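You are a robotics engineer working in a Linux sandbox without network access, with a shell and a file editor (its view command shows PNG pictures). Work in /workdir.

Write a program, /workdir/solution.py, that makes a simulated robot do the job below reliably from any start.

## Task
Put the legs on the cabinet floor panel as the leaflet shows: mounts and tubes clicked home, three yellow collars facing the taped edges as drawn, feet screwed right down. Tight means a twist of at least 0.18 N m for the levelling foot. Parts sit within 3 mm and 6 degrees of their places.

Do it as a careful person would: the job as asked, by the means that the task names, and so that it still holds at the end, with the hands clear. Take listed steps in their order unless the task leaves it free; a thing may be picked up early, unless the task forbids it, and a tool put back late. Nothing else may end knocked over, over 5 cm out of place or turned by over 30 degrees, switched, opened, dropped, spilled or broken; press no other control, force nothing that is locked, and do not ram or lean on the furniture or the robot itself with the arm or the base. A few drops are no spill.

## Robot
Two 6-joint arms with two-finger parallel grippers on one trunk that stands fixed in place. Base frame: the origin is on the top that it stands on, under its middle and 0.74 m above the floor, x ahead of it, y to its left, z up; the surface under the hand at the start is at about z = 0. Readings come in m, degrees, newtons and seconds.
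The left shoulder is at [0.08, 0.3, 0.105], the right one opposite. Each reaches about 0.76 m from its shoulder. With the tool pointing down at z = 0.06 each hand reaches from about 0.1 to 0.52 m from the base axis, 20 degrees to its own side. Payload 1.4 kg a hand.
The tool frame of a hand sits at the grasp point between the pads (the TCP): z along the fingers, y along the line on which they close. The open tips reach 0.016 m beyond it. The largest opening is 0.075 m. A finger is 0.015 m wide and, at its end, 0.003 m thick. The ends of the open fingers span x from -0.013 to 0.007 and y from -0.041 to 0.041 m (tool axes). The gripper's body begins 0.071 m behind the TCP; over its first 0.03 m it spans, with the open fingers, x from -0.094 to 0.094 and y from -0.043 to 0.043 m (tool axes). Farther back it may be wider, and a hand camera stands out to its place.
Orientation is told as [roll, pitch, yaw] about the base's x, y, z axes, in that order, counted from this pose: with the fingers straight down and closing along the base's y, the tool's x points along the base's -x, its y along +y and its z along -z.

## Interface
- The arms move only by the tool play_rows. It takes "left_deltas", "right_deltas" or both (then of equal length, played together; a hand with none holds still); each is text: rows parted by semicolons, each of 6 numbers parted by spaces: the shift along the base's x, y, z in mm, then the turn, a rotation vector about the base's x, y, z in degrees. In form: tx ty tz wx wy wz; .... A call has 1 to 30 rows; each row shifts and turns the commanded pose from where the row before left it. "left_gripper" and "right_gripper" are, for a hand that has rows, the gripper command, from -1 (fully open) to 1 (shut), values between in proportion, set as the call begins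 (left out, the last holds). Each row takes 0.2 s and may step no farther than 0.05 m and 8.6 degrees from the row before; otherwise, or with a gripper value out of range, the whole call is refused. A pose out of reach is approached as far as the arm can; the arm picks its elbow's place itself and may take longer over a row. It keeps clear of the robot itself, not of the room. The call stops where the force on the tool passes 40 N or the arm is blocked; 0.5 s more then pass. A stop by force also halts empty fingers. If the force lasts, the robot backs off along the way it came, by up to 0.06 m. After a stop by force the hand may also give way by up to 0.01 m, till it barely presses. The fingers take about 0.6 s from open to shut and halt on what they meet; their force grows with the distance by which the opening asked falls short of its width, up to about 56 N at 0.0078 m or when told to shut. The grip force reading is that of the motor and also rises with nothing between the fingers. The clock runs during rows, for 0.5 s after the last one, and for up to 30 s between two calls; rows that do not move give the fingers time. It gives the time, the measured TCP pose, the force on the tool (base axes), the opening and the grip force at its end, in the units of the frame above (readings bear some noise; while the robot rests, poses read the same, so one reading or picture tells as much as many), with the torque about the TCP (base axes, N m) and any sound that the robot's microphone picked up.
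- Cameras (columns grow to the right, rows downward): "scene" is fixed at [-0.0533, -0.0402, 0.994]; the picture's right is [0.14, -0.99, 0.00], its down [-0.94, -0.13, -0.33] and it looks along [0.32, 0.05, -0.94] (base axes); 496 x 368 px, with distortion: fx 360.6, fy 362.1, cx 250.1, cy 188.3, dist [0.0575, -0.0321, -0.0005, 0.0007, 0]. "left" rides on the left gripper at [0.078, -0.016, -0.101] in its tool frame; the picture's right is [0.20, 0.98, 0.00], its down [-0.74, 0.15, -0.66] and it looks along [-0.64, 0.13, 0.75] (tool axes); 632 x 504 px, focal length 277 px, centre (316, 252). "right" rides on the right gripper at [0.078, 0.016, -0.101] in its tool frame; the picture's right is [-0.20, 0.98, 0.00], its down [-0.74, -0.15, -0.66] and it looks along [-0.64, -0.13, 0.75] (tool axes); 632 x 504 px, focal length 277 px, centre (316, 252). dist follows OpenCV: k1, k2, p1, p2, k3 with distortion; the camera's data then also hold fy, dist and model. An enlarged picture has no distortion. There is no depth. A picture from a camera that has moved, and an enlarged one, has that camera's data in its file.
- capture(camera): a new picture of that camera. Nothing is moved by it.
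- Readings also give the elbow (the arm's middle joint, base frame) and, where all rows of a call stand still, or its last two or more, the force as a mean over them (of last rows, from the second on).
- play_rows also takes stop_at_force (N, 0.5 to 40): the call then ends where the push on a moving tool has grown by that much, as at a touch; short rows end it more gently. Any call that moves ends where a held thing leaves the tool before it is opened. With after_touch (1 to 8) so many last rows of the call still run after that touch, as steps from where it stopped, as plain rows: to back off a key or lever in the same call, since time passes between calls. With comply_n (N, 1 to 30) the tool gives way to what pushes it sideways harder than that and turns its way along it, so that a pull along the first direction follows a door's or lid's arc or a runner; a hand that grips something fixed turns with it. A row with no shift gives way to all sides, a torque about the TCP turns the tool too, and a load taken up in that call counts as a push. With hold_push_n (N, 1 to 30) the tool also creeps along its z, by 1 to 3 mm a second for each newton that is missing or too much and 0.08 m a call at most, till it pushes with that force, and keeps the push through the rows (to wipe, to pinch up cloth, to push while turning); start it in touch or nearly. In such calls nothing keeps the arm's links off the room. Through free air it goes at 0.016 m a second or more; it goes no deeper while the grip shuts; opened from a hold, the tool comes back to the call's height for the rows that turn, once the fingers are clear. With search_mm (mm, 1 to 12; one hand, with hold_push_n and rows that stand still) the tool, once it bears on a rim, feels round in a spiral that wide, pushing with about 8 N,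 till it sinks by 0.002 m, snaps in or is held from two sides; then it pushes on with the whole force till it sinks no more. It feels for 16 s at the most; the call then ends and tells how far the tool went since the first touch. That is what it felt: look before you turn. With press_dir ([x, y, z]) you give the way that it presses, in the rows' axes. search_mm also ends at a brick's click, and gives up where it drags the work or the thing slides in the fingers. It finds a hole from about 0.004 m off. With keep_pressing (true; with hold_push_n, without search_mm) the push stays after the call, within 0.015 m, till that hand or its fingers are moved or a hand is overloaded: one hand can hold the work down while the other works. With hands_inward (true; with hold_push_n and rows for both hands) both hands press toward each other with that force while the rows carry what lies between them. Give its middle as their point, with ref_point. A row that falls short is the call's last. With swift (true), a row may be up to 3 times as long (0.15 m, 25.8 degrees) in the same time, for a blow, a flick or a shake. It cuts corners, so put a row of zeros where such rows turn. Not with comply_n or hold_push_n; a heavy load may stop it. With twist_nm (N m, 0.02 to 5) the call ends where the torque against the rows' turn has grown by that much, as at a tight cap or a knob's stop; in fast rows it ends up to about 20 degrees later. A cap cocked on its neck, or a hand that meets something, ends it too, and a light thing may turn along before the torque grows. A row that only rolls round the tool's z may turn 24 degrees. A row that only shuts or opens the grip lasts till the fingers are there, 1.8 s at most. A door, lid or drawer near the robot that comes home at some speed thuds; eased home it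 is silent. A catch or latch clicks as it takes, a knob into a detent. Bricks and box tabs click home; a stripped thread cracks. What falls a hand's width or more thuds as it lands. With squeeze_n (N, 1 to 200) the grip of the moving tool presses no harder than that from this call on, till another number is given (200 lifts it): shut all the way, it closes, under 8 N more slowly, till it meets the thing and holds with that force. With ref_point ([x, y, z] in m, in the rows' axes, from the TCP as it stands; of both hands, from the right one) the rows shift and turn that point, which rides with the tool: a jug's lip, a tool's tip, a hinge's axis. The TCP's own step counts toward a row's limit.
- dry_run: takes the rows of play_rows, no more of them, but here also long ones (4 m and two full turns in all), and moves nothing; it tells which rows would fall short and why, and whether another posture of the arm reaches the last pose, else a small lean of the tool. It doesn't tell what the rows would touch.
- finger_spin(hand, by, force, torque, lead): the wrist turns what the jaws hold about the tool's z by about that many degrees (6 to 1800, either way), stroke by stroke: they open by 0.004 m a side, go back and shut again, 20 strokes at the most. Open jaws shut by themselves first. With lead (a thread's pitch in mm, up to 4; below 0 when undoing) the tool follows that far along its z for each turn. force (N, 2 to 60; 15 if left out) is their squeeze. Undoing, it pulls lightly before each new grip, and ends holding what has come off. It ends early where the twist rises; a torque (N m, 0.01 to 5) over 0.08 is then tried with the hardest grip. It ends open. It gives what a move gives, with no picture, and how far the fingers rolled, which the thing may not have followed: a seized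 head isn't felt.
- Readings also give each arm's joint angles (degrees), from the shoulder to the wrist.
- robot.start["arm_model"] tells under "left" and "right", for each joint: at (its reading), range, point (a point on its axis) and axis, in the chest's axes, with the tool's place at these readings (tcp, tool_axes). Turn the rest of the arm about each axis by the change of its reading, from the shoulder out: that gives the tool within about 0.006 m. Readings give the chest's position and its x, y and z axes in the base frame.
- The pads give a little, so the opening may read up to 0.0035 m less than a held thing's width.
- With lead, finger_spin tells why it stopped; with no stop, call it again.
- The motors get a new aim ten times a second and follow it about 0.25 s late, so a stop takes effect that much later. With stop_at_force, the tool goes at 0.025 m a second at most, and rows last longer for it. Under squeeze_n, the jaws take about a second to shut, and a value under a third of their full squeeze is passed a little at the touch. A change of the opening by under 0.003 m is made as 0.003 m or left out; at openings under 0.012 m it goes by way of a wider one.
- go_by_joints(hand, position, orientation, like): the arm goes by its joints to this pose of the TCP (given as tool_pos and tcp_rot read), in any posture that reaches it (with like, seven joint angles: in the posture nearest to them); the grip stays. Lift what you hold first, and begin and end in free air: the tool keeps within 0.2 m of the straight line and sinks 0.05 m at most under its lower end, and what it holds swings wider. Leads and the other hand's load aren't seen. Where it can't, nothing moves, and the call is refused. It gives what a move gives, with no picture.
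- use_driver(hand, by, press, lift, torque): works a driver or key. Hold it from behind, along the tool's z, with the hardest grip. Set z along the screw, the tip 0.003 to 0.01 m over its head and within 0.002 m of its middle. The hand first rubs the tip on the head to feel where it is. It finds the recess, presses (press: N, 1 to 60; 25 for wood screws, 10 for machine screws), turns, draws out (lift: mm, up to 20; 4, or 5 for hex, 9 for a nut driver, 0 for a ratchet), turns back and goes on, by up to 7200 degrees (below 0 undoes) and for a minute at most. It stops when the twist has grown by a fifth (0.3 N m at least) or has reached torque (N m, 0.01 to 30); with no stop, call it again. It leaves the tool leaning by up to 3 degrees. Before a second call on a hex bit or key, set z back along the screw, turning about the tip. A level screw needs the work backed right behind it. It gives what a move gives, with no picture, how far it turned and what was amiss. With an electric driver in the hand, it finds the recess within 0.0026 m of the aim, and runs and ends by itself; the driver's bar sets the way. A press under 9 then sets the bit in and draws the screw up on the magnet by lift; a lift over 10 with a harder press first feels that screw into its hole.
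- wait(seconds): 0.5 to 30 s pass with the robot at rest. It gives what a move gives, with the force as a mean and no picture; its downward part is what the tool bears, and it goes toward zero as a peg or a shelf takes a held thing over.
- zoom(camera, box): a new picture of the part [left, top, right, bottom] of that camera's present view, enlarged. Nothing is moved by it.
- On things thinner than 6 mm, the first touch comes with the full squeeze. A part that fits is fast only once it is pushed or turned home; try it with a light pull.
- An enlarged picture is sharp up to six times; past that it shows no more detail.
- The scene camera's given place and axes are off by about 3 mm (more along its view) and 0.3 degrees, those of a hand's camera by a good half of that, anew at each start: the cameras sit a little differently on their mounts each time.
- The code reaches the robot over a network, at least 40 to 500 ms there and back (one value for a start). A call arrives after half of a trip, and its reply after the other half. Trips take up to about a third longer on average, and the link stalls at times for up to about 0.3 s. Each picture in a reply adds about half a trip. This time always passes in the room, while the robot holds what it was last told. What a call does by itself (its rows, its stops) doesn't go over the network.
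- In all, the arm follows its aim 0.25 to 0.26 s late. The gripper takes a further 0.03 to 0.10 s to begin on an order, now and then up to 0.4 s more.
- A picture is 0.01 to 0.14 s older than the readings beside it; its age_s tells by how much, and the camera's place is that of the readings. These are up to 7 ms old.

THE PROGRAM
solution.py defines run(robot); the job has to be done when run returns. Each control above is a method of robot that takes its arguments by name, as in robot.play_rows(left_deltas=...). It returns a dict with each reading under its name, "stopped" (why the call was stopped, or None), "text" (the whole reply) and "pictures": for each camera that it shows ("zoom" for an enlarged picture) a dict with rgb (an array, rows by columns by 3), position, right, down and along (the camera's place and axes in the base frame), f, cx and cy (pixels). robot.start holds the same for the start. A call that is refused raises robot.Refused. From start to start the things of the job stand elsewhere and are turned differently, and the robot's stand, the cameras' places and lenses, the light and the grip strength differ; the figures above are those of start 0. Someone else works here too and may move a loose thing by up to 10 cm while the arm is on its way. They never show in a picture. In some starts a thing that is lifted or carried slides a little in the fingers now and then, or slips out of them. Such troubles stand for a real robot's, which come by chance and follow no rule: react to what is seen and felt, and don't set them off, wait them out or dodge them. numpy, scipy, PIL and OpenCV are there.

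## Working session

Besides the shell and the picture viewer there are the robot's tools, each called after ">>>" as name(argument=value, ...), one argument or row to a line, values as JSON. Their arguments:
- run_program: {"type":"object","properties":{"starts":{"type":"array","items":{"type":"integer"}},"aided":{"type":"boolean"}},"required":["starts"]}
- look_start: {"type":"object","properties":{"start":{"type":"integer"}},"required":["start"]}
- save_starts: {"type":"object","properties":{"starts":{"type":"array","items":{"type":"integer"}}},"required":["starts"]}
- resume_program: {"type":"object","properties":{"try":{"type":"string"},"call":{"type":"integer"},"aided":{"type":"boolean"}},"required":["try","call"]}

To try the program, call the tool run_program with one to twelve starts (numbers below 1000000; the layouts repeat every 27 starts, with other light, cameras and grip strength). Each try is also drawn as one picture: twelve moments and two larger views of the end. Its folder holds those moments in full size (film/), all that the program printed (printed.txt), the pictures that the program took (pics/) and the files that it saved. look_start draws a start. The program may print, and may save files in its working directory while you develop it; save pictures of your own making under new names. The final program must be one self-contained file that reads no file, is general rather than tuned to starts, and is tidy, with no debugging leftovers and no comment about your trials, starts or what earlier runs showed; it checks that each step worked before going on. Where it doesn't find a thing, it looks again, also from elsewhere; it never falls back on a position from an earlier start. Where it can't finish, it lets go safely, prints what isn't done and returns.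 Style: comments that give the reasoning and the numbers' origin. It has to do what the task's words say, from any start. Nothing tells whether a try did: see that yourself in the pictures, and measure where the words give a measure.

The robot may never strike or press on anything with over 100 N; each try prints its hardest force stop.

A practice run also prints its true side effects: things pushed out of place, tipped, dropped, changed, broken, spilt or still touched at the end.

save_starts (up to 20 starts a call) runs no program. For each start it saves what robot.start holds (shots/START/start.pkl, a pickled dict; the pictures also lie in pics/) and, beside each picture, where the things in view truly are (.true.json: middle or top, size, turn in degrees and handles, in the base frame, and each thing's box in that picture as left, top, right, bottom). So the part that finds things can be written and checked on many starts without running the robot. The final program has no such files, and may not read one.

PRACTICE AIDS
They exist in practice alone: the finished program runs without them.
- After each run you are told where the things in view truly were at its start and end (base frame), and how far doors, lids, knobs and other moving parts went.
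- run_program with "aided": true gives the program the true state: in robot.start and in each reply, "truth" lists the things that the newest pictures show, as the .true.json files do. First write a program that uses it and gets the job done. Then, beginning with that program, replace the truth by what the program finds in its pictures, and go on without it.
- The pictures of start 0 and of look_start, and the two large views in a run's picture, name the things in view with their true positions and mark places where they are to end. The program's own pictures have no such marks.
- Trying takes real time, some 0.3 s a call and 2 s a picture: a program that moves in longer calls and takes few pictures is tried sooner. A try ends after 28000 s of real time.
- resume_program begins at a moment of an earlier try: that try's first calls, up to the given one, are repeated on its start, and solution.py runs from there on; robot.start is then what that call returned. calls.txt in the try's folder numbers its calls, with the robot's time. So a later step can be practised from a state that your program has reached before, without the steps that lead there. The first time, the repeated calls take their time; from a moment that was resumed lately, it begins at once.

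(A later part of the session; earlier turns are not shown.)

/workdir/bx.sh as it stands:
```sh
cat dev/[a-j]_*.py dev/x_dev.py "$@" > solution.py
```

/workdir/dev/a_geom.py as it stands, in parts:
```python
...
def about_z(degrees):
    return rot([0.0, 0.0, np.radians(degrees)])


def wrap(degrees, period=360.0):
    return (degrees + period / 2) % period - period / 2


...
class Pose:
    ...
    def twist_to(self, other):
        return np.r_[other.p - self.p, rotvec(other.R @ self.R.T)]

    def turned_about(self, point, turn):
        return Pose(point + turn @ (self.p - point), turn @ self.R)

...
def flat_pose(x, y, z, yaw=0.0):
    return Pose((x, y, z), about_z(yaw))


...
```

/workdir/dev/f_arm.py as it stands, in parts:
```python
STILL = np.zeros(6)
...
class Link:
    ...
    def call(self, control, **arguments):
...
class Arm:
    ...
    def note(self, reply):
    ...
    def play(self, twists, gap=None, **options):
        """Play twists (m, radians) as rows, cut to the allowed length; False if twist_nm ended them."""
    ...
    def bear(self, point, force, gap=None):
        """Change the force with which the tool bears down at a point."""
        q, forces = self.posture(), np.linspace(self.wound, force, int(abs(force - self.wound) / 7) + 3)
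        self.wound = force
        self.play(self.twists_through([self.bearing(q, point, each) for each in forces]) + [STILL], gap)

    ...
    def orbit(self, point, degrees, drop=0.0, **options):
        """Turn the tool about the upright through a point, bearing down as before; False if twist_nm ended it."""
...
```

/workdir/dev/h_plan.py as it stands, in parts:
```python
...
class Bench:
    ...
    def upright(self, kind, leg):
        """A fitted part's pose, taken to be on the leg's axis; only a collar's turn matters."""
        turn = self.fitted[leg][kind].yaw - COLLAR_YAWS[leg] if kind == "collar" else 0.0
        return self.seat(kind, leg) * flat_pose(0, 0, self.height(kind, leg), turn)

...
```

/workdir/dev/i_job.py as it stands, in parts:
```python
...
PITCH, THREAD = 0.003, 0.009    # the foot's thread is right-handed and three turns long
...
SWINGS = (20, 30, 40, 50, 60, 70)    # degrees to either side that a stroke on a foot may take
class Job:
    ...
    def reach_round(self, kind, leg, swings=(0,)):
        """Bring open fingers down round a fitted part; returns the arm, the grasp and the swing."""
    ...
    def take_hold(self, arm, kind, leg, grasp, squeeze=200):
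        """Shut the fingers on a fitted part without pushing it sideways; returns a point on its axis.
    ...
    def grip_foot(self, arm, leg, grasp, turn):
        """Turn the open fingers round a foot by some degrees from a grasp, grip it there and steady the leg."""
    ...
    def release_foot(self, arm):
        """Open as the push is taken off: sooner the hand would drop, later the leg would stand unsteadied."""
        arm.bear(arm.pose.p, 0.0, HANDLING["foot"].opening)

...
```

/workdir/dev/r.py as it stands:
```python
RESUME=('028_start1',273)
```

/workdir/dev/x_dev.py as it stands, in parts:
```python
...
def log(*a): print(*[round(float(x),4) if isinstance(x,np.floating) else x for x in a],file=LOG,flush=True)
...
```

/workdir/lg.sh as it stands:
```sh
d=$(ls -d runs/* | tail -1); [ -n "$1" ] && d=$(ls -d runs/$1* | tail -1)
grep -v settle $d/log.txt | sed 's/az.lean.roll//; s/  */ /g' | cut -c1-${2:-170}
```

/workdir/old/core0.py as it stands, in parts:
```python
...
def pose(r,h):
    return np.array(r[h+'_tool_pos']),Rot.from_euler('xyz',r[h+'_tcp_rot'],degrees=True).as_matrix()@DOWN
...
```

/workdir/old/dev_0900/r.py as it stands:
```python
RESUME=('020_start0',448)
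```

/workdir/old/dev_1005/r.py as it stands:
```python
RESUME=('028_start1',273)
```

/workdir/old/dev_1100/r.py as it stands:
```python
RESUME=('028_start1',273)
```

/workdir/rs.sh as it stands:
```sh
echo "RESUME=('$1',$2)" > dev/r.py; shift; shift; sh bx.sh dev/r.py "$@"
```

```bash
cd /workdir && cat > pops.sh <<'EOF'
# context of each pop
for f in "$@"; do echo "=== $f"; grep -v "panel\|true\|fitted" $f/log.txt | grep -B${B:-4} -A1 "heard : .*pop" | sed 's/  */ /g' | cut -c1-120 | head -${H:-60}; done
EOF
H=50 sh pops.sh runs/036_start3 runs/036_start6 runs/036_start11
```

```text
=== runs/036_start3
@ 688 cpu 95 real 1441
 stance right 20 50 60 3.4
 aimed 0 [-0.22 -0.12 -0.85]
 hold [-0.02 -0.02 -1.05] 0.053 [ 0.4 -0.3 -0.5]
 ! 700 heard : pop
 turn 120.0 120 True [-0.5 -1.9 12.7] [-0.04 -0.06 0.09] [-1.07 -0.33 -1.48] 7
--
 hold [-0.59 -0.15 0.65] 0.0527 [-0.2 -0.8 -0.3]
 turn 119.8 120 True [-0.2 -2.2 11.5] [0.19 0.01 0.06] [ 1.45 -0.67 -2.72] 8
 aimed 3 [0.6 0.1 1.26]
 hold [0.41 0.06 1.09] 0.053 [0. 0.7 0.9]
 ! 824 heard : pop
 turn 119.5 239 True [-1.5 -1.8 11.3] [ 0.29 -0.22 0.01] [-0.69 -0.24 -3.56] 7
--
@ 924 cpu 117 real 1823
 stance right 20 50 60 3.4
 aimed 2 [-0.39 -0.42 -0.19]
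 hold [ 0.45 -0.05 -0.53] 0.053 [-1.6 -0.5 0.5]
 ! 939 heard : pop
 turn 119.4 119 True [-0.4 -1.6 12.7] [ 0.11 -0.2 0.03] [-0.99 -0.14 -1.99] 7
--
@ 1029 cpu 128 real 1971
 stance right 20 50 60 3.4
 aimed 1 [-0.41 0.11 0.06]
 hold [-0.34 -0.08 -0.4 ] 0.0527 [-0.4 0.4 0.4]
 ! 1043 heard : pop
 turn 119.5 119 True [-1.4 -0.2 14.5] [-0.27 0.03 0.03] [-0.73 -0.91 -2.05] 7
--
@ 1139 cpu 138 real 2127
 stance right 20 50 60 3.5
 aimed 0 [-0.83 0.34 0.45]
 hold [-0.93 0.2 0.35] 0.0527 [ 0.3 -0.1 -0.1]
 ! 1152 heard : pop
 turn 119.2 119 True [-1. -1. 12.1] [ 0.06 -0.18 0.02] [ 0.48 -0.5 -2.54] 7
--
@ 1242 cpu 148 real 2287
 stance right 20 50 60 3.5
 aimed 1 [-0.07 -0.22 -0.27]
 hold [-0.11 0. 0.25] 0.0524 [0. 0.3 0.4]
 ! 1256 heard : pop
 turn 119.3 119 True [ 0.5 0.6 14.8] [ 0.06 -0.03 0.1 ] [-0.28 0.24 -2.55] 7
--
@ 1349 cpu 159 real 2462
 stance left 30 330 50 4.2
 aimed 5 [-0.65 -0.19 -0.46]
 hold [-0. -0.09 0.35] 0.0521 [-4. 1.7 0.2]
 ! 1369 heard : pop
 ! 1370 heard : snap
--
@ 1507 cpu 166 real 2762
=== runs/036_start6
 hold [0.75 0.62 1.44] 0.0531 [-3.9 4.1 0.9]
 turn 119.9 120 True [-2.5 -0.3 11. ] [-0.01 -0.43 0.05] [ 0.37 0.78 -4.81] 8
 aimed 1 [-0.52 0.23 -1.19]
 hold [-0.5 0.17 -1.44] 0.0528 [2.9 0. 1.9]
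 ! 671 heard : pop
 turn 118.8 239 True [-0.9 0.6 14.3] [ 0. -0.01 0.07] [ 0.04 -0.4 -2.13] 7
--
@ 771 cpu 147 real 1747
 stance right 20 60 60 3.5
 aimed 1 [ 0.07 0.25 -0.35]
 hold [-0.15 0.69 0.28] 0.0522 [-0.3 0.2 1.6]
 ! 786 heard : pop
 turn 119.6 120 True [ 0.6 -1.3 13.6] [ 0.04 -0.1 0.06] [-1.63 -0.72 -2.29] 7
--
@ 881 cpu 158 real 1925
 stance right 20 60 60 3.5
 aimed 0 [-0.38 0.47 -0.97]
 hold [-0.31 0.33 -1.1 ] 0.0522 [0.3 0.1 0.3]
 ! 896 heard : pop
 turn 119.3 119 True [-0.3 -0.6 13.2] [-0.11 -0.04 0.06] [-0.42 -0.78 -1.21] 7
--
@ 990 cpu 168 real 2105
 stance right 20 60 60 3.5
 aimed 1 [-0.31 0.17 -0.22]
 hold [-0.02 -0.09 0.75] 0.0525 [1.3 2.7 3. ]
 ! 1005 heard : pop
 turn 119.2 119 True [-0.9 -1.3 13. ] [ 0.05 -0.05 0.05] [-1.03 -0.32 -3. ] 7
--
@ 1119 cpu 182 real 2322
 stance right 20 60 60 3.5
 aimed 0 [-1.61 0.18 -0.52]
 hold [-1.3 0.16 -0.31] 0.0531 [-2.3 -1.7 -0.6]
 ! 1133 heard : pop
 turn 119.1 119 True [ 0.9 0.7 15.2] [0.03 0.01 0.09] [-0.48 -0.21 -1.2 ] 7
--
@ 1251 cpu 195 real 2537
 stance right 20 60 60 3.5
 aimed 1 [ 1.36 0.43 -1.32]
 hold [ 1.01 0.66 -0.65] 0.0525 [ 0.3 -0.6 0.6]
 ! 1267 heard : pop
 turn 119.5 119 True [-1.2 -1.1 11.1] [ 0.29 -0.23 0.05] [-2.03 -0.5 -1.85] 7
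--
@ 1365 cpu 207 real 2731
 stance right 20 60 60 3.5
 aimed 2 [ 0.07 -0.47 0.72]
 hold [-0.13 0.03 0.32] 0.0522 [-3. -2.1 -0.6]
 ! 1381 heard : pop
 turn 119.3 119 True [-0.2 -1. 11.2] [ 0.01 -0.12 0.04] [-0.53 -0.67 -2.42] 7
--
@ 1480 cpu 219 real 2928
=== runs/036_start11
 press 8 [-1.3 -0.5 6.8] 113.3 4
 press 16 [-0.3 0. 15.3] 112.2 4
 ! 305 heard : snap
 press 23 [-0.2 1.5 22. ] 110.1 5
 ! 306 heard : pop
 home -0.7 [-2.6 -5.9 1.9] 4
--
 home 17.5 [ 1.6 -0.4 1.4] 8
@ 835 cpu 92 real 1785
 stance left 20 350 60 3.5
 aimed 3 [ 0.32 0.44 -0.02]
 ! 850 heard : pop
 hold [-0.05 -0.14 0.12] 0.0529 [-1.1 0.4 1.1]
--
@ 935 cpu 100 real 1945
 stance left 20 350 60 3.5
 aimed 1 [-0.56 0.49 -0.17]
 hold [-0.37 0.53 0.16] 0.053 [0.9 0.4 0. ]
 ! 949 heard : pop
 turn 119.2 119 True [-2.2 0.1 11.7] [-0.01 -0.1 0.06] [-0.2 -0.54 -2.66] 7
--
@ 1034 cpu 107 real 2099
 stance left 20 350 60 3.5
 aimed 2 [-0.36 -0.27 0.52]
 hold [-0.25 0.32 0.61] 0.0529 [-0.4 -1. -0.2]
 ! 1049 heard : pop
 turn 119.6 120 True [-1.9 -0.2 12.8] [-0.02 -0.09 0.03] [-0.67 -0.12 -3.48] 7
--
@ 1132 cpu 115 real 2262
 stance left 20 350 60 3.5
 aimed 0 [-0.07 -0.37 -0.74]
 hold [-0.2 -0.04 -0.81] 0.0522 [-1.3 0.3 0.7]
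 ! 1145 heard : pop
 turn 119.6 120 True [-1.8 0.4 11.5] [-0.09 -0.01 0.05] [-0.54 -0.92 -1.93] 7
--
@ 1224 cpu 123 real 2422
 stance left 20 350 60 3.5
 aimed 0 [-1.19 0.26 0.36]
 hold [-1.04 0.32 -0.01] 0.0521 [-0.4 0.1 1.2]
 ! 1237 heard : pop
 turn 119.6 120 True [-1. -0.9 12.4] [0.02 0.01 0.03] [-0.34 -1. -2.7 ] 7
--
 hold [-0.55 0.1 0.84] 0.0521 [-1.4 -0.7 0.4]
 turn 119.4 119 True [-1.1 -0.8 12.3] [-0.01 -0.09 0.04] [-0.02 -0.15 -3.38] 8
 aimed 2 [-0.04 0.38 0.6 ]
 hold [0.81 0.09 0.62] 0.0529 [0.6 0.5 0.4]
 ! 1346 heard : pop
 turn 119.5 239 True [-1.2 0.3 12.7] [-0.03 0.06 0.06] [-0.92 0.44 -3.82] 7
--
 hold [1.22 0.2 0.34] 0.0524 [ 0.8 -0.7 0.8]
```

```bash
cd /workdir && cat > dev/e11.py <<'EOF'
def resumed(job):
    leg=[l for l in range(4) if 'foot' in job.bench.fitted[l] and l not in job.tight][0]
    arm,grasp,swing=job.reach_round('foot',leg,SWINGS)
    for turn in (swing,0,-swing,swing):
        g=flat_pose(0,0,0,turn)*grasp; start=job.bench.upright('foot',leg)*g
        arm.orbit(arm.pose.p,wrap(start.yaw-arm.pose.yaw),arm.pose.p[2]-start.p[2])
        axis=job.take_hold(arm,'foot',leg,g,35); P=arm.pose; q0=arm.q
        log('TURN',turn,np.degrees(arm.q))
        for f in (2,4,6,8,11,14,10,6,3,0):
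            arm.bear(axis,f); t=P.twist_to(arm.pose)
            log('  bear',f,arm.force@P.R,arm.torque@P.R,1000*t[:3]@P.R,np.degrees(t[3:])@P.R,np.degrees(arm.q-q0),job.link.clicks)
        job.release_foot(arm)
EOF
sh rs.sh 036_start11 935 dev/e11.py
```

```text
(no output)
```

>>> resume_program(
  try="036_start11",
  call=935,
)

```text
start 11: the program ran to its end; ended at 1489 s after 71 calls; force stops 0; side effects: none; picture: runs/037_start11/film.png
truly, at the start (base frame, m): cabinet floor panel middle [0.288, 0.131, 0.009], turned -90.0 degrees; plinth collar middle [0.391, 0.344, 0.012], turned -68.0 degrees; plinth collar middle [0.479, 0.439, 0.012], turned -132.0 degrees; plinth collar middle [0.488, 0.32, 0.012], turned -17.0 degrees; leg mount middle [0.168, 0.323, 0.018], turned -83.0 degrees; leg tube middle [0.381, -0.041, 0.052], turned -98.0 degrees; levelling foot middle [0.084, 0.054, 0.021], turned -86.0 degrees; leg mount middle [0.202, 0.435, 0.018], turned -119.0 degrees; leg tube middle [0.38, -0.109, 0.052], turned -108.0 degrees; levelling foot middle [0.165, -0.108, 0.021], turned -63.0 degrees; leg mount middle [0.304, 0.321, 0.018], turned -63.0 degrees; leg tube middle [0.474, 0.011, 0.052], turned -115.0 degrees; levelling foot middle [0.279, -0.052, 0.021], turned -86.0 degrees; leg mount middle [0.325, 0.43, 0.018], turned -82.0 degrees; leg tube middle [0.473, -0.151, 0.052], turned -81.0 degrees; levelling foot middle [0.261, -0.134, 0.021], turned -104.0 degrees
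truly, at the end (base frame, m): cabinet floor panel middle [0.288, 0.132, 0.009], turned -90.0 degrees; plinth collar middle [0.195, 0.04, 0.096], turned -91.0 degrees; plinth collar middle [0.193, 0.224, 0.096], turned -90.0 degrees; plinth collar middle [0.377, 0.034, 0.096], turned 1.0 degrees; leg mount middle [0.2, 0.223, 0.027], turned -90.0 degrees; leg tube middle [0.2, 0.223, 0.074], turned -67.0 degrees; levelling foot middle [0.084, 0.054, 0.021], turned -86.0 degrees; leg mount middle [0.377, 0.04, 0.027], turned 90.0 degrees; leg tube middle [0.201, 0.039, 0.074], turned -110.0 degrees; levelling foot middle [0.376, 0.224, 0.13], turned -39.0 degrees; leg mount middle [0.376, 0.224, 0.027], turned -89.0 degrees; leg tube middle [0.376, 0.224, 0.074], turned -65.0 degrees; levelling foot middle [0.201, 0.039, 0.121], turned -67.0 degrees; leg mount middle [0.201, 0.039, 0.027], turned 179.0 degrees; leg tube middle [0.377, 0.04, 0.074], turned -54.0 degrees; levelling foot middle [0.2, 0.223, 0.121], turned -72.0 degrees
```

```bash
cd /workdir; sh lg.sh 037 190 | grep -v "panel\|fitted"
```

```text
 stance left 20 350 60 3.5
 aimed 1 [-0.27 -0.5 -0.54]
 hold [ 0.02 0.1 -0.25] 0.053 [-0.4 0.2 0.5]
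TURN 60 [ 15.3 7.9 90.5 72.9 106.4 64.2]
 bear 2 [-0.44 0.63 -2.71] [0.08 0.01 0. ] [ 0.01 -0.07 0.21] [-0.1 -0. 0. ] [ 0. 0.1 -0.1 0.1 0. 0. ] 8
 bear 4 [-0.47 1.46 -2.16] [ 0.05 -0.04 0. ] [-0.05 0.35 0.53] [-0.1 0. 0. ] [0. 0.1 0. 0. 0. 0. ] 8
 bear 6 [-3.77 -0.68 -7.89] [-0.08 0.04 -0.01] [0.28 0.1 0.95] [-0.11 0.1 0. ] [ 0. 0.1 0.1 -0.1 0. 0. ] 8
 bear 8 [-2.29 0.1 -6.51] [0.02 0.02 0.01] [0.33 0.26 0.92] [-0.13 0.1 -0.07] [0.1 0.1 0.1 0. 0. 0.1] 8
 bear 11 [-3.24 1.18 -9.03] [0.13 0.02 0.01] [ 0.87 -0.01 1.04] [-0.27 0.13 0.02] [0.2 0.3 0. 0.1 0.1 0.1] 8
 bear 14 [ -4.08 -0.55 -12.46] [0.08 0.01 0. ] [0.95 0.26 1.33] [-0.27 0.09 0.07] [0. 0.2 0.2 0. 0. 0. ] 8
 bear 10 [-3.55 0.22 -8.71] [ 0.09 0.03 -0. ] [ 0.59 -0.07 0.92] [-0.25 0.13 0.1 ] [0.1 0.3 0. 0.1 0.1 0.1] 8
 bear 6 [-1.3 0.04 -4.42] [ 0.03 -0. -0.06] [0.37 0.11 0.4 ] [-0.16 0.03 0.07] [ 0. 0.2 -0.1 0.1 0.1 0. ] 8
 bear 3 [ 0.74 2.22 -0.69] [ 0.25 -0.09 -0.09] [ 0.22 -0.22 0.12] [-0.23 0.13 0.15] [-0.1 0.3 -0.2 0.2 0.1 0. ] 8
 bear 0 [-0.39 -0.23 -0.5 ] [0.05 0.03 0.01] [ 0.26 -0.16 -0.07] [-0.09 -0.06 0.01] [ 0.1 0.1 -0.1 0.1 0.1 0.1] 8
 aimed 1 [0.28 0.44 0.64]
 hold [ 0.5 0.25 -0.22] 0.0526 [-0.5 -0.2 -0.5]
TURN 0 [12.9 2.3 97.5 59.4 89.4 2.8]
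 bear 2 [ 0.01 -1.28 -1.07] [-0.13 -0.02 0.04] [0.28 0.15 0.12] [ 0.07 -0. -0.09] [-0.1 0. 0.1 0. 0. 0. ] 8
 bear 4 [-2. -1.62 -3.74] [-0.12 0.05 0.04] [0.39 0.36 0.29] [ 0.07 -0. -0.09] [-0.1 -0.1 0.2 0. 0. 0. ] 8
 bear 6 [-1.33 -1.48 -4.63] [-0.17 -0.05 0.03] [0.5 0.17 0.67] [ 0.1 0.2 -0. ] [-0.1 0. 0.1 0. 0. -0.1] 8
 bear 8 [-3.97 -1.1 -7.28] [-0.17 0.02 0.03] [0.66 0.25 0.81] [ 0.1 0.2 -0. ] [-0.1 0. 0.2 0. 0. -0.1] 8
 bear 11 [-3.9 -1.61 -8.9 ] [-0.16 0.06 0.02] [1.11 0.39 1.06] [ 0.1 0.2 -0. ] [-0.1 0. 0.3 -0.1 -0.1 -0.1] 8
 bear 14 [ -5.17 -1.42 -10.99] [-0.17 0.04 0.02] [1.43 0.44 1.35] [0.07 0.29 0.1 ] [-0.1 0. 0.4 0. 0. -0.2] 8
 bear 10 [-2.82 -1.08 -8.87] [-0.08 0.01 -0. ] [0.85 0.33 1.06] [0.07 0.2 0.19] [-0.1 0. 0.3 0. -0.1 -0.3] 8
 ! 972 heard : pop
 bear 6 [-2.48 -0.61 -5.27] [-0.09 -0.06 0.02] [0.13 0.31 0.58] [0.17 0.19 0.19] [-0.1 0.1 0. 0.1 -0.1 -0.3] 7
 bear 3 [-1.03 -0.87 -2.07] [-0.13 -0.06 0. ] [-0.06 0.31 0.34] [0.31 0.1 0.28] [-0.2 0.1 0. 0.1 -0.3 -0.4] 7
 bear 0 [-4.29 -0.52 -0.23] [0.01 0.02 0.02] [-0.07 0.42 -0.27] [0.29 0. 0.22] [ 0. 0. -0.1 0.1 -0.3 -0.4] 7
 aimed 3 [-0.45 0.38 -0.2 ]
 hold [ 0.33 -0.31 0.96] 0.0525 [-0.6 -0.4 -0.2]
TURN -60 [ 10.6 6.4 92.7 69.7 71.1 -57.8]
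 bear 2 [ 0.65 -0.48 -1.2 ] [0.03 0.01 0.02] [0.25 0.07 0.22] [0.01 0. 0.01] [0.1 0. 0. 0. 0. 0. ] 7
 bear 4 [-2.61 4.5 -5.76] [ 0.15 -0.01 0.03] [ 0.04 -0.23 0.29] [0.03 0.07 0.03] [0.1 0. 0. 0. 0.1 0.1] 7
 bear 6 [-0.78 0.94 -5.47] [0.18 0.04 0.01] [0.38 0.18 0.78] [ 0.18 0.16 -0.07] [ 0.1 0.3 -0.2 0.2 0.1 0. ] 7
 bear 8 [-2.12 -0.23 -5.72] [ 0.13 0. -0.02] [0.7 0.07 0.89] [ 0.18 0.16 -0.07] [ 0.1 0.2 -0.1 0.2 0.1 0. ] 7
 bear 11 [ -3.95 0.77 -10.27] [ 0.2 0.03 -0.04] [1. 0.11 1.1 ] [ 0.15 0.27 -0.17] [ 0.1 0.2 -0.1 0.1 0.1 0. ] 7
 bear 14 [ -5.39 1.45 -13.79] [ 0.3 0.08 -0.06] [ 0.85 -0.51 1.81] [0.15 0.24 0. ] [0. 0.1 0.1 0. 0.2 0. ] 7
 bear 10 [-3.41 2.14 -9.51] [ 0.27 0.04 -0.02] [0.66 0.08 1.35] [ 0.19 0.27 -0.05] [ 0.1 0.2 -0.1 0.1 0.1 0.1] 7
 bear 6 [-1.64 -0.42 -4.62] [ 0.1 -0. -0.04] [ 0.4 -0.19 0.95] [-0.04 0.07 -0.14] [ 0.1 0. 0.1 -0.1 0.1 0.2] 7
 bear 3 [-1.01 0.98 -3.89] [ 0.11 -0.05 0.02] [ 0.06 -0.18 0.67] [-0.03 0.07 -0.14] [ 0.1 0. 0. -0.1 0.1 0.2] 7
 bear 0 [-0.17 1.74 -0.79] [ 0.02 0.05 -0.01] [-0.04 -0.26 0.29] [-0.1 0.07 -0.07] [ 0.1 -0.1 0. 0. 0.1 0.1] 7
 aimed 0 [ 1.12 -0.03 -0.25]
 hold [ 1.09 0.16 -0.66] 0.053 [-0.9 -0.6 0.5]
TURN 60 [ 15.5 7.3 91.3 72.2 106.3 64.2]
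 bear 2 [-0.61 1.19 -1.17] [ 0.09 0.02 -0.03] [ 0.08 -0.22 0.38] [-0.17 -0. 0.1 ] [ 0. 0.2 -0.2 0.2 0. 0. ] 7
 bear 4 [-0.47 2.52 -2.93] [ 0.12 -0.03 -0.02] [-0.2 -0.07 0.67] [-0.29 0.1 0.02] [ 0.1 0.3 -0.3 0.3 0. 0.1] 7
 bear 6 [-2.01 0.31 -4.81] [ 0.13 0. -0. ] [0.22 0.02 0.83] [-0.32 0.09 -0.07] [ 0.1 0.3 -0.2 0.3 0. 0.2] 7
 bear 8 [-2.62 1.14 -5.86] [ 0.16 0.02 -0.07] [0.17 0.28 1.15] [-0.29 0.09 0.01] [ 0.1 0.3 -0.1 0.2 0.1 0.1] 7
 bear 11 [-3.64 0.33 -8.25] [ 0.16 0.01 -0.07] [0.8 0.2 1.23] [-0.42 0.09 -0.07] [0.2 0.3 0. 0.2 0.1 0.3] 7
 bear 14 [ -3.72 2.16 -10.68] [ 0.31 -0.03 -0.12] [0.91 0.49 1.39] [-0.51 0.15 0.01] [ 0.1 0.4 -0.1 0.4 0. 0.3] 7
 bear 10 [-3.3 0.64 -8.06] [ 0.14 -0.02 -0.09] [0.63 0.32 1. ] [-0.3 0.1 -0.01] [ 0.1 0.3 -0.1 0.2 0.1 0.2] 7
 bear 6 [-0.57 0.73 -5.33] [ 0.16 -0.01 -0.03] [0.41 0.06 0.87] [-0.33 -0.01 -0.07] [ 0.2 0.3 -0.1 0.2 0.1 0.3] 7
 bear 3 [-1.24 -1.75 -2.2 ] [ 0.04 -0. -0.04] [-0.23 0. 0.28] [-0.31 -0. -0.02] [ 0. 0.2 -0.2 0.3 0.1 0.2] 7
 bear 0 [ 0.06 0.43 -0.13] [ 0. -0.01 -0.01] [ 0.26 -0.4 0.24] [-0.17 -0.1 0.09] [ 0.1 0.2 -0.3 0.3 0.2 0.2] 7
end 1006 cpu 3 real 1773
```

```bash
cd /workdir && cat > dev/e11.py <<'EOF'
def resumed(job):
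    leg=[l for l in range(4) if 'foot' in job.bench.fitted[l] and l not in job.tight][0]
    arm,grasp,swing=job.reach_round('foot',leg,SWINGS)
    def show(tag):
        t=P.twist_to(arm.pose); log('  ',tag,arm.force,arm.torque,1000*t[:3],np.degrees(t[3:]),arm.gap,arm.reply['left_gripper_force'],job.link.clicks)
    for turn in (0,):
        g=flat_pose(0,0,0,turn)*grasp; start=job.bench.upright('foot',leg)*g
        arm.orbit(arm.pose.p,wrap(start.yaw-arm.pose.yaw),arm.pose.p[2]-start.p[2]); P=arm.pose
        for i in range(5): arm.play([STILL]); show('open')
        axis=job.take_hold(arm,'foot',leg,g,35); P=arm.pose
        for i in range(8): arm.play([STILL]); show('still')
        log(arm.reply['text'])
        for i in range(4): arm.note(job.link.call('wait',seconds=5)); show('wait')
        for i in range(8): arm.note(job.link.call('capture',camera='left')); show('capture')
        arm.bear(axis,14)
        for i in range(8): arm.play([STILL]); show('still14')
        for i in range(4): arm.note(job.link.call('wait',seconds=5)); show('wait14')
        for i in range(8):
            arm.bear(axis,0); show('b0'); arm.bear(axis,14); show('b14')
            if job.link.clicks<8: break
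        job.release_foot(arm)
EOF
sh rs.sh 036_start11 935 dev/e11.py
```

```text
(no output)
```

>>> resume_program(
  try="036_start11",
  call=935,
)

```text
start 11: the program ran to its end; ended at 1445 s after 31 calls; force stops 0; side effects: legs foot2 is still touched; picture: runs/038_start11/film.png
truly, at the start (base frame, m): cabinet floor panel middle [0.288, 0.131, 0.009], turned -90.0 degrees; plinth collar middle [0.391, 0.344, 0.012], turned -68.0 degrees; plinth collar middle [0.479, 0.439, 0.012], turned -132.0 degrees; plinth collar middle [0.488, 0.32, 0.012], turned -17.0 degrees; leg mount middle [0.168, 0.323, 0.018], turned -83.0 degrees; leg tube middle [0.381, -0.041, 0.052], turned -98.0 degrees; levelling foot middle [0.084, 0.054, 0.021], turned -86.0 degrees; leg mount middle [0.202, 0.435, 0.018], turned -119.0 degrees; leg tube middle [0.38, -0.109, 0.052], turned -108.0 degrees; levelling foot middle [0.165, -0.108, 0.021], turned -63.0 degrees; leg mount middle [0.304, 0.321, 0.018], turned -63.0 degrees; leg tube middle [0.474, 0.011, 0.052], turned -115.0 degrees; levelling foot middle [0.279, -0.052, 0.021], turned -86.0 degrees; leg mount middle [0.325, 0.43, 0.018], turned -82.0 degrees; leg tube middle [0.473, -0.151, 0.052], turned -81.0 degrees; levelling foot middle [0.261, -0.134, 0.021], turned -104.0 degrees
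truly, at the end (base frame, m): cabinet floor panel middle [0.288, 0.132, 0.009], turned -90.0 degrees; plinth collar middle [0.195, 0.04, 0.096], turned -91.0 degrees; plinth collar middle [0.193, 0.224, 0.096], turned -90.0 degrees; plinth collar middle [0.377, 0.034, 0.096], turned 1.0 degrees; leg mount middle [0.2, 0.223, 0.027], turned -90.0 degrees; leg tube middle [0.2, 0.223, 0.074], turned -67.0 degrees; levelling foot middle [0.084, 0.054, 0.021], turned -86.0 degrees; leg mount middle [0.377, 0.04, 0.027], turned 90.0 degrees; leg tube middle [0.201, 0.039, 0.074], turned -110.0 degrees; levelling foot middle [0.376, 0.224, 0.13], turned -39.0 degrees; leg mount middle [0.376, 0.224, 0.027], turned -89.0 degrees; leg tube middle [0.376, 0.224, 0.074], turned -65.0 degrees; levelling foot middle [0.201, 0.039, 0.121], turned -67.0 degrees; leg mount middle [0.201, 0.039, 0.027], turned 179.0 degrees; leg tube middle [0.377, 0.04, 0.074], turned -54.0 degrees; levelling foot middle [0.2, 0.223, 0.121], turned -72.0 degrees
```

```bash
cd /workdir; sh lg.sh "" 190 | grep -v "panel\|fitted"
```

```text
 stance left 20 350 60 3.5
 open [ 1. -0.8 1.3] [ 0.01 0.05 -0.02] [-0.1 -0. 0. ] [0. 0. 0.] 0.0716 0.1 8
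 open [ 0.4 -0.5 0.3] [ 0. 0.03 -0.02] [-0.1 -0. 0. ] [0. 0. 0.] 0.0716 0.0 8
 open [ 0.4 -0.3 0.2] [-0.01 0.03 0.02] [-0.1 -0. 0. ] [0. 0. 0.] 0.0716 0.1 8
 open [ 0.9 -0.2 0.6] [ 0.02 -0.01 -0.03] [-0.1 -0. 0. ] [0. 0. 0.] 0.0716 0.0 8
 open [ 1.4 -0.4 0.5] [ 0.02 0.03 -0.02] [-0.1 -0. 0. ] [0. 0. 0.] 0.0716 0.0 8
 aimed 0 [-0.09 0.39 0.71]
 hold [0.42 0.51 0.94] 0.0526 [-0.6 0.4 0.9]
 still [-0.1 -0.8 0.3] [ 0.01 0.09 -0.04] [-0.01 -0.37 0.09] [-0.02 -0.1 -0.09] 0.0526 32.9 8
 still [-0.7 -0.6 -0.2] [ 0.02 0.05 -0.02] [-0.01 -0.37 0.09] [-0.02 -0.1 -0.09] 0.0526 33.2 8
 still [-0.8 0. -0.1] [0.03 0.07 0.03] [-0.01 -0.37 0.09] [-0.02 -0.1 -0.09] 0.0526 33.2 8
 still [-0.1 -0.4 -0.5] [ 0. 0.06 -0.01] [-0.01 -0.37 0.09] [-0.02 -0.1 -0.09] 0.0526 33.8 8
 still [-0.5 -0.3 -0.1] [0.02 0.03 0. ] [-0.01 -0.37 0.09] [-0.02 -0.1 -0.09] 0.0526 33.9 8
 still [ 0.5 0.2 -0.4] [-0.01 0.08 -0.02] [-0.01 -0.37 0.09] [-0.02 -0.1 -0.09] 0.0526 33.5 8
 still [-0.6 -0.5 0.7] [0. 0.06 0.02] [-0.01 -0.37 0.09] [-0.02 -0.1 -0.09] 0.0526 33.7 8
 still [-0.9 0.8 0.1] [-0.01 0.03 -0.03] [0.1 0.1 0.1] [-0.02 -0.1 -0. ] 0.0526 33.9 8
time: 1422.4
left_tool_pos: [0.3773, 0.2223, 0.1451]
left_tcp_rot: [-1.5, -20.5, -10.0]
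left_contact_force: [-0.9, 0.8, 0.1]
left_mean force: [-0.02, 0.16, 0.0]
left_ft_torque: [-0.01, 0.03, -0.03]
left_finger_gap: 0.0526
left_gripper_force: 33.9
left_joint angles: [13.2, 2.6, 0.0, 97.4, 59.5, 89.6, 3.0]
left_elbow: [0.0909, 0.293, 0.369]
right_tool_pos: [0.2736, -0.3263, 0.2339]
right_tcp_rot: [-0.1, -24.1, -6.3]
right_contact_force: [0.6, -0.2, 0.2]
right_mean force: [-0.08, 0.13, -0.46]
right_ft_torque: [-0.04, -0.01, -0.01]
right_finger_gap: 0.0719
right_gripper_force: 0.0
right_joint angles: [-7.1, -19.0, 0.0, 95.2, 79.7, 89.7, -0.7]
right_elbow: [-0.006, -0.2918, 0.3549]
left joints allow a turn about the tool's z of: [120.0, -120.0]
chest position: [-0.0001, 0.0, 0.105]
chest axes: [[1.0, 0.0, 0.0], [0.0, 1.0, 0.0], [0.0, 0.0, 1.0]]
 wait [ 0.3 -1.2 -0.4] [0. 0.01 0. ] [0.2 0.1 0.1] [-0.02 -0.1 -0. ] 0.0526 33.1 8
 wait [ 0.2 0.5 -0.5] [-0.04 0.05 0.01] [ 0.2 -0. 0.1] [-0.02 -0.1 -0. ] 0.0526 33.6 8
 wait [-0.9 -0.4 0. ] [-0.01 0.01 -0.01] [ 0.2 -0. 0.1] [-0.02 -0.1 -0. ] 0.0526 34.0 8
 wait [-0.4 0.1 -1. ] [-0.02 0. 0.02] [ 0.2 -0. 0.1] [-0.02 -0.1 -0. ] 0.0526 33.7 8
Traceback (most recent call last):
 File "solution.py", line 2037, in run
 resumed(job)
 ~~~~~~~^^^^^
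 File "solution.py", line 2055, in resumed
 for i in range(8): arm.note(job.link.call('capture',camera='left')); show('capture')
 ~~~~~~~~^^^^^^^^^^^^^^^^^^^^^^^^^^^^^^^^^^^^^^^^
 File "solution.py", line 632, in note
 q = np.radians(reply[self.side + "_joint angles"])[JOINTS]
 ~~~~~^^^^^^^^^^^^^^^^^^^^^^^^^^^^^
KeyError: 'left_joint angles'

end 966 cpu 2 real 71
```

```bash
cd /workdir && cat > dev/e11.py <<'EOF'
def resumed(job):
    leg=[l for l in range(4) if 'foot' in job.bench.fitted[l] and l not in job.tight][0]
    arm,grasp,swing=job.reach_round('foot',leg,SWINGS)
    def show(tag):
        t=P.twist_to(arm.pose); log('  ',tag,arm.force,arm.torque,1000*t[:3],np.degrees(t[3:]),arm.gap,arm.reply.get('left_mean force'),job.link.clicks)
    for turn in (0,):
        g=flat_pose(0,0,0,turn)*grasp; start=job.bench.upright('foot',leg)*g
        arm.orbit(arm.pose.p,wrap(start.yaw-arm.pose.yaw),arm.pose.p[2]-start.p[2]); P=arm.pose
        for i in range(8): arm.play([np.r_[0,0,.0002*(-1)**i,0,0,0],STILL]); show('open tiny')
        axis=job.take_hold(arm,'foot',leg,g,35); P=arm.pose
        for i in range(8): arm.play([np.r_[0,0,-.0002*(-1)**i,0,0,0],STILL]); show('tiny')
        arm.bear(axis,14); show('b14')
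        for i in range(4): arm.play([STILL]); show('still14')
        for i in range(8):
            arm.bear(axis,0); show('b0'); arm.play([STILL]); show('  s'); arm.bear(axis,14); show('b14'); arm.play([STILL]); show('  s')
            if job.link.clicks<8: break
        job.release_foot(arm)
EOF
sh rs.sh 036_start11 935 dev/e11.py
```

```text
(no output)
```

>>> resume_program(
  try="036_start11",
  call=935,
)

```text
start 11: the program ran to its end; ended at 1474 s after 67 calls; force stops 0; side effects: none; picture: runs/039_start11/film.png
truly, at the start (base frame, m): cabinet floor panel middle [0.288, 0.131, 0.009], turned -90.0 degrees; plinth collar middle [0.391, 0.344, 0.012], turned -68.0 degrees; plinth collar middle [0.479, 0.439, 0.012], turned -132.0 degrees; plinth collar middle [0.488, 0.32, 0.012], turned -17.0 degrees; leg mount middle [0.168, 0.323, 0.018], turned -83.0 degrees; leg tube middle [0.381, -0.041, 0.052], turned -98.0 degrees; levelling foot middle [0.084, 0.054, 0.021], turned -86.0 degrees; leg mount middle [0.202, 0.435, 0.018], turned -119.0 degrees; leg tube middle [0.38, -0.109, 0.052], turned -108.0 degrees; levelling foot middle [0.165, -0.108, 0.021], turned -63.0 degrees; leg mount middle [0.304, 0.321, 0.018], turned -63.0 degrees; leg tube middle [0.474, 0.011, 0.052], turned -115.0 degrees; levelling foot middle [0.279, -0.052, 0.021], turned -86.0 degrees; leg mount middle [0.325, 0.43, 0.018], turned -82.0 degrees; leg tube middle [0.473, -0.151, 0.052], turned -81.0 degrees; levelling foot middle [0.261, -0.134, 0.021], turned -104.0 degrees
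truly, at the end (base frame, m): cabinet floor panel middle [0.288, 0.132, 0.009], turned -90.0 degrees; plinth collar middle [0.195, 0.04, 0.096], turned -91.0 degrees; plinth collar middle [0.193, 0.224, 0.096], turned -90.0 degrees; plinth collar middle [0.377, 0.034, 0.096], turned 1.0 degrees; leg mount middle [0.2, 0.223, 0.027], turned -90.0 degrees; leg tube middle [0.2, 0.223, 0.074], turned -67.0 degrees; levelling foot middle [0.084, 0.054, 0.021], turned -86.0 degrees; leg mount middle [0.377, 0.04, 0.027], turned 90.0 degrees; leg tube middle [0.201, 0.039, 0.074], turned -110.0 degrees; levelling foot middle [0.376, 0.224, 0.13], turned -41.0 degrees; leg mount middle [0.376, 0.224, 0.027], turned -89.0 degrees; leg tube middle [0.376, 0.224, 0.074], turned -65.0 degrees; levelling foot middle [0.201, 0.039, 0.121], turned -67.0 degrees; leg mount middle [0.201, 0.039, 0.027], turned 179.0 degrees; leg tube middle [0.377, 0.04, 0.074], turned -54.0 degrees; levelling foot middle [0.2, 0.223, 0.121], turned -72.0 degrees
```

```bash
cd /workdir; sh lg.sh "" 190 | grep -v "panel\|fitted"
```

```text
 stance left 20 350 60 3.5
 open tiny [ 0.6 -0.8 1.3] [-0.01 0.02 0. ] [0. 0. 0.] [0. 0. 0.] 0.0716 None 8
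 open tiny [0.9 0.2 1.1] [-0.03 0.04 0.02] [ 0.09 0.06 -0.09] [-0.04 0.01 -0.03] 0.0716 None 8
 open tiny [ 1.2 0.1 -0.1] [ 0. 0. -0.01] [ 0.09 0.06 -0.09] [-0.04 0.01 -0.03] 0.0716 None 8
 open tiny [ 3.9 -1.1 1.7] [-0.01 0.02 0.03] [-0.11 0.11 0.09] [-0. 0. 0.] 0.0716 None 8
 open tiny [ 1.4 -0.1 -0.3] [-0.01 0.03 -0.02] [-0.01 -0.14 -0.08] [-0.04 0. -0.03] 0.0716 None 8
 open tiny [0.8 0.2 0.9] [-0.01 0. 0.02] [-0.01 -0.14 -0.08] [-0.04 0. -0.03] 0.0716 None 8
 open tiny [ 1. -0.4 1.2] [-0.02 -0.01 0.02] [-0.01 -0.14 -0.08] [-0.04 0. -0.03] 0.0716 None 8
 open tiny [1.4 0.6 0.1] [-0.02 0.03 0. ] [-0.01 -0.15 -0.08] [-0.04 0. -0.03] 0.0716 None 8
 aimed 0 [-0.19 0.06 0.07]
 hold [-0.16 0.57 0.18] 0.0526 [ 1.4 -0.7 1.4]
 tiny [ 1.1 -0.9 1. ] [-0.01 0.05 0. ] [0. 0. 0.] [0. 0. 0.] 0.0526 None 8
 tiny [-0.2 -0.7 -0.2] [0. 0. 0.04] [-0.11 -0.27 -0.01] [-0.09 0.02 -0.02] 0.0526 None 8
 tiny [ 0.3 -0.5 1.5] [0.02 0.02 0.04] [-0.1 -0.1 0.1] [0. 0. 0.] 0.0526 None 8
 tiny [ 1.4 -0.4 1.7] [0.03 0.04 0.04] [-0.1 -0.1 0.1] [0. 0. 0.] 0.0526 None 8
 tiny [ 0.7 -0.2 0.8] [0. 0.04 0.03] [-0.1 -0.3 0.09] [0. 0. 0.] 0.0526 None 8
 tiny [ 0.7 -0.2 0.4] [0.04 0.04 0.06] [-0.11 -0.17 0.09] [-0.09 0.02 -0.02] 0.0526 None 8
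 tiny [ 0.9 -0.2 0.6] [0.01 0. 0.05] [-0.11 -0.17 0.09] [-0.09 0.02 -0.02] 0.0526 None 8
 tiny [ 0.2 -0.7 0.2] [0.03 0.03 0.02] [-0.11 -0.17 0.09] [-0.09 0.02 -0.02] 0.0526 None 8
 b14 [-0.8 -0.1 10.8] [ 0.03 -0.01 0.05] [-0.88 0.33 -1.73] [0.07 0.38 0.02] 0.0526 None 8
 still14 [ 0.2 -0.4 12. ] [-0.02 -0.02 0.04] [-0.77 0.32 -1.63] [ 0.07 0.38 -0.09] 0.0526 [-0.48, -0.03, 11.3] 8
 still14 [-0.7 -0.6 11.5] [0.03 0.02 0.06] [-0.78 0.33 -1.64] [ 0.07 0.38 -0.08] 0.0526 [-0.43, -0.19, 11.73] 8
 still14 [ 0.2 0.3 11.2] [0.03 0.01 0.08] [-0.78 0.34 -1.74] [ 0.07 0.38 -0.08] 0.0526 [-0.68, -0.16, 11.68] 8
 still14 [ 0.4 -0.4 11.7] [ 0.05 -0.02 0.05] [-0.78 0.44 -1.74] [ 0.16 0.37 -0.05] 0.0526 [-0.42, -0.4, 11.62] 8
 b0 [-0.6 0.5 -0.5] [ 0.01 -0.07 0.02] [-0.2 0.27 -0.11] [ 0. -0. 0.08] 0.0526 None 8
 s [-1. -0.6 -0.4] [ 0.07 -0.03 0.02] [-0.2 0.29 -0.11] [ 0.01 -0. 0.07] 0.0526 [-0.66, 0.39, 0.07] 8
 b14 [ 0.8 -0.1 14.8] [0.03 0. 0.04] [-0.75 0.6 -1.52] [0.26 0.34 0.05] 0.0526 None 8
 s [ 0.1 -0.6 13.4] [-0.01 0.05 0.05] [-0.75 0.6 -1.52] [0.26 0.34 0.05] 0.0526 [0.48, -0.38, 13.52] 8
 b0 [ 1.4 -1.5 0.1] [ 0.03 -0.01 0.05] [-0.1 0.38 0.1 ] [ 0.1 -0.02 0.1 ] 0.0526 None 8
 s [ 0.9 0. -0.2] [0.03 0.02 0. ] [-0.1 0.48 -0. ] [ 0.1 -0.02 0.1 ] 0.0526 [1.21, -0.69, 0.75] 8
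 b14 [ 0.2 0.2 12.3] [0.01 0.09 0.01] [-1.07 0.9 -1.76] [0.25 0.25 0.13] 0.0526 None 8
 s [ 0.3 0.3 12.1] [0.05 0.07 0.01] [-1.09 0.53 -1.78] [0.23 0.16 0.05] 0.0526 [0.93, -0.45, 12.58] 8
 b0 [-4.3 1. 0.1] [ 0.02 0.02 -0.06] [-0.19 -0.48 -0.21] [ 0.07 -0.22 -0.02] 0.0526 None 8
 s [-1.6 -0.6 -0.7] [0.04 0.01 0.02] [-0.29 -0.42 -0.01] [ 0.1 -0.22 -0.06] 0.0526 [-1.1, -0.22, -0.45] 8
 b14 [-1.8 0.2 12.5] [-0.01 -0.07 0.03] [-0.94 -0.23 -1.8 ] [0.27 0.33 0.05] 0.0526 None 8
 s [-0.4 0.1 12.6] [-0.02 -0.03 0.05] [-0.83 0.04 -1.79] [0.27 0.33 0.03] 0.0526 [-0.05, -0.1, 12.5] 8
 b0 [ 1.2 -0.3 2.1] [ 0.05 0.02 -0.02] [-0.19 -0.48 -0.11] [ 0.09 -0.13 0.18] 0.0526 None 8
 s [ 0.4 -0.2 1. ] [-0.01 0.07 -0.01] [-0.29 -0.48 -0.11] [ 0.09 -0.13 0.18] 0.0525 [0.72, 0.05, 1.8] 8
 b14 [-0.2 -0.6 13.1] [-0.02 0.04 0.04] [-1.02 -0.1 -1.92] [0.35 0.31 0.17] 0.0525 None 8
 s [-0.3 -0.5 12.1] [-0.04 0.03 0.03] [-1.02 -0.1 -1.92] [0.35 0.31 0.17] 0.0525 [-0.09, 0.11, 12.12] 8
 b0 [ 2. -0.4 1.3] [0.01 0.02 0.08] [ 0.06 -0.41 0.12] [ 0.1 -0.03 -0.11] 0.0525 None 8
 s [-0.4 0.5 -0.3] [-0.03 -0.04 0.05] [ 0.08 -0.25 0.04] [ 0.16 -0.05 -0.01] 0.0525 [-0.51, -0.47, -0.03] 8
 b14 [-0.1 -0.6 12.4] [0. 0. 0.] [-0.77 -0.27 -1.89] [0.41 0.39 0.09] 0.0525 None 8
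 s [-1.6 0.2 12.6] [-0.01 -0.03 0.04] [-0.77 -0.27 -1.89] [0.32 0.41 0.06] 0.0525 [-0.62, -0.54, 12.21] 8
 b0 [-1.3 -0.9 -0.3] [-0.03 -0.03 0.04] [ 0.08 -0.03 -0.27] [ 0.18 0.05 -0.02] 0.0525 None 8
 s [-0.4 -0.3 0.4] [-0.04 -0.06 0.03] [-0.02 -0.03 -0.27] [ 0.18 0.05 -0.02] 0.0525 [-1.17, -0.15, 0.35] 8
 b14 [ 0.1 -0.3 15. ] [0. 0.05 0.03] [-0.71 0.11 -1.89] [0.39 0.31 0.01] 0.0525 None 8
 s [-0.3 -0.2 15.1] [ 0.01 -0.02 0. ] [-0.81 0.02 -1.99] [ 0.29 0.32 -0.02] 0.0524 [0.52, -0.44, 14.59] 8
 b0 [-3.9 0.8 -0.2] [ 0.01 -0.06 0.08] [-0.01 -0.11 -0.29] [ 0.12 0.06 -0.11] 0.0524 None 8
 s [-1.1 0.3 0. ] [ 0. -0.05 0.04] [-0.1 0.16 -0.28] [0.21 0.04 0.01] 0.0524 [-1.11, -0.45, 0.19] 8
 b14 [ 0.2 -0.1 14.4] [ 0.05 -0.02 0.04] [-0.79 0.3 -1.8 ] [0.32 0.32 0.01] 0.0524 None 8
 s [ 0.4 -0.4 14. ] [ 0.04 -0.01 0.01] [-0.86 0.4 -1.79] [0.34 0.41 0.01] 0.0524 [0.42, -0.24, 13.88] 8
 b0 [-0.3 0.3 -0.3] [-0.01 -0.02 0.02] [-0.19 0.43 -0.07] [0.22 0.04 0.07] 0.0524 None 8
 s [-0.6 0.7 -0.8] [ 0. -0.1 0.07] [-0.19 0.43 -0.07] [0.22 0.04 0.07] 0.0524 [-0.39, -0.04, 0.04] 8
 b14 [ 0.1 -0.4 13.6] [ 0. 0.02 -0.02] [-0.77 0.49 -1.88] [0.32 0.41 0.14] 0.0524 None 8
 s [ 0.7 0.2 13.7] [ 0.05 0. -0.01] [-0.77 0.49 -1.88] [0.32 0.41 0.14] 0.0524 [0.46, -0.33, 14.0] 8
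end 1002 cpu 2 real 126
```

```bash
cd /workdir && cat > dev/e11.py <<'EOF'
def resumed(job):
    leg=[l for l in range(4) if 'foot' in job.bench.fitted[l] and l not in job.tight][0]
    arm,grasp,swing=job.reach_round('foot',leg,SWINGS)
    def show(tag):
        log('  ',tag,arm.force,arm.torque,1000*(arm.pose.p-axis),np.degrees(P.twist_to(arm.pose)[3:]),job.link.clicks)
    for k in range(3):
        axis=job.grip_foot(arm,leg,grasp,swing); P=arm.pose; show('b14')
        for i in range(12):
            P=P.turned_about(axis,about_z(-10))
            arm.orbit(axis,-10,PITCH*10/360); show(i)
        job.release_foot(arm)
        if job.link.clicks<8: break
EOF
sh rs.sh 036_start11 935 dev/e11.py
```

```text
(no output)
```

>>> resume_program(
  try="036_start11",
  call=935,
)

```text
start 11: the program ran to its end; ended at 1433 s after 28 calls; force stops 0; side effects: none; picture: runs/040_start11/film.png
truly, at the start (base frame, m): cabinet floor panel middle [0.288, 0.131, 0.009], turned -90.0 degrees; plinth collar middle [0.391, 0.344, 0.012], turned -68.0 degrees; plinth collar middle [0.479, 0.439, 0.012], turned -132.0 degrees; plinth collar middle [0.488, 0.32, 0.012], turned -17.0 degrees; leg mount middle [0.168, 0.323, 0.018], turned -83.0 degrees; leg tube middle [0.381, -0.041, 0.052], turned -98.0 degrees; levelling foot middle [0.084, 0.054, 0.021], turned -86.0 degrees; leg mount middle [0.202, 0.435, 0.018], turned -119.0 degrees; leg tube middle [0.38, -0.109, 0.052], turned -108.0 degrees; levelling foot middle [0.165, -0.108, 0.021], turned -63.0 degrees; leg mount middle [0.304, 0.321, 0.018], turned -63.0 degrees; leg tube middle [0.474, 0.011, 0.052], turned -115.0 degrees; levelling foot middle [0.279, -0.052, 0.021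], turned -86.0 degrees; leg mount middle [0.325, 0.43, 0.018], turned -82.0 degrees; leg tube middle [0.473, -0.151, 0.052], turned -81.0 degrees; levelling foot middle [0.261, -0.134, 0.021], turned -104.0 degrees
truly, at the end (base frame, m): cabinet floor panel middle [0.288, 0.132, 0.009], turned -90.0 degrees; plinth collar middle [0.195, 0.04, 0.096], turned -91.0 degrees; plinth collar middle [0.193, 0.224, 0.096], turned -90.0 degrees; plinth collar middle [0.377, 0.034, 0.096], turned 1.0 degrees; leg mount middle [0.2, 0.223, 0.027], turned -90.0 degrees; leg tube middle [0.2, 0.223, 0.074], turned -67.0 degrees; levelling foot middle [0.084, 0.054, 0.021], turned -86.0 degrees; leg mount middle [0.377, 0.04, 0.027], turned 90.0 degrees; leg tube middle [0.201, 0.039, 0.074], turned -110.0 degrees; levelling foot middle [0.377, 0.224, 0.129], turned -159.0 degrees; leg mount middle [0.377, 0.224, 0.027], turned -90.0 degrees; leg tube middle [0.377, 0.224, 0.074], turned -65.0 degrees; levelling foot middle [0.201, 0.039, 0.121], turned -67.0 degrees; leg mount middle [0.201, 0.039, 0.027], turned 179.0 degrees; leg tube middle [0.377, 0.04, 0.074], turned -54.0 degrees; levelling foot middle [0.2, 0.223, 0.121], turned -72.0 degrees
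```

```bash
cd /workdir; sh lg.sh "" 190 | grep -v "panel\|fitted"
```

```text
 stance left 20 350 60 3.5
 aimed 1 [ 0.4 0.02 -0.22]
 hold [ 0.12 0.32 -0.26] 0.053 [0.2 0.1 0.5]
 b14 [ 0.5 0.4 13.4] [-0.08 0.01 -0.03] [-1.01 -0.03 -1.38] [0. 0. 0.] 8
 ! 951 heard : pop
 0 [-0.3 0.3 13.5] [-0.22 0.04 0.07] [-0.8 0.1 -1.71] [0.3 0.06 0.67] 7
 1 [-2.5 0.4 10.5] [-0.06 -0.1 0.1 ] [-1.43 0.02 -2.08] [0.24 0.11 0.62] 7
 2 [-1.9 -0.6 11.6] [-0.18 -0.23 0.13] [-0.43 -0.56 -1.83] [0.26 0.12 0.56] 7
 3 [-1.5 -0.6 13.1] [-0.21 -0.11 0.06] [-0.91 -1.19 -1.97] [0.24 0.01 0.57] 7
 4 [ 0. -1.3 12.4] [-0.09 0.08 0.03] [-1.1 -1.16 -2.02] [0.13 0.04 0.38] 7
 5 [ 0.5 -0.5 13. ] [-0.24 0.11 0.08] [-0.96 -0.81 -2.13] [ 0.15 -0.05 0.42] 7
 6 [-0.5 0.6 10.8] [-0.02 0.19 0.05] [-1.62 -0.85 -2.24] [-0.01 -0.09 0.02] 7
 7 [ 1.6 -0.4 11.5] [-0.06 0.21 0.08] [-1.11 -0.6 -2.51] [-0.13 -0.3 0.46] 7
 8 [ 1.7 -0.3 13.8] [-0.2 0.22 0.08] [-0.97 -0.81 -2.43] [-0.16 -0.35 0.43] 7
 9 [ 0.3 0. 11.5] [-0.21 0.2 0.06] [-1.3 -0.99 -2.64] [-0.18 -0.19 0.35] 7
 10 [ 1.4 0. 12.7] [-0.09 0.22 0.09] [-1.23 -0.6 -2.65] [-0.33 -0.21 0.48] 7
 11 [-0.8 -1.6 12. ] [0.03 0.2 0.06] [-1.55 -0.18 -2.71] [-0.42 -0.23 0.34] 7
end 963 cpu 2 real 48
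```

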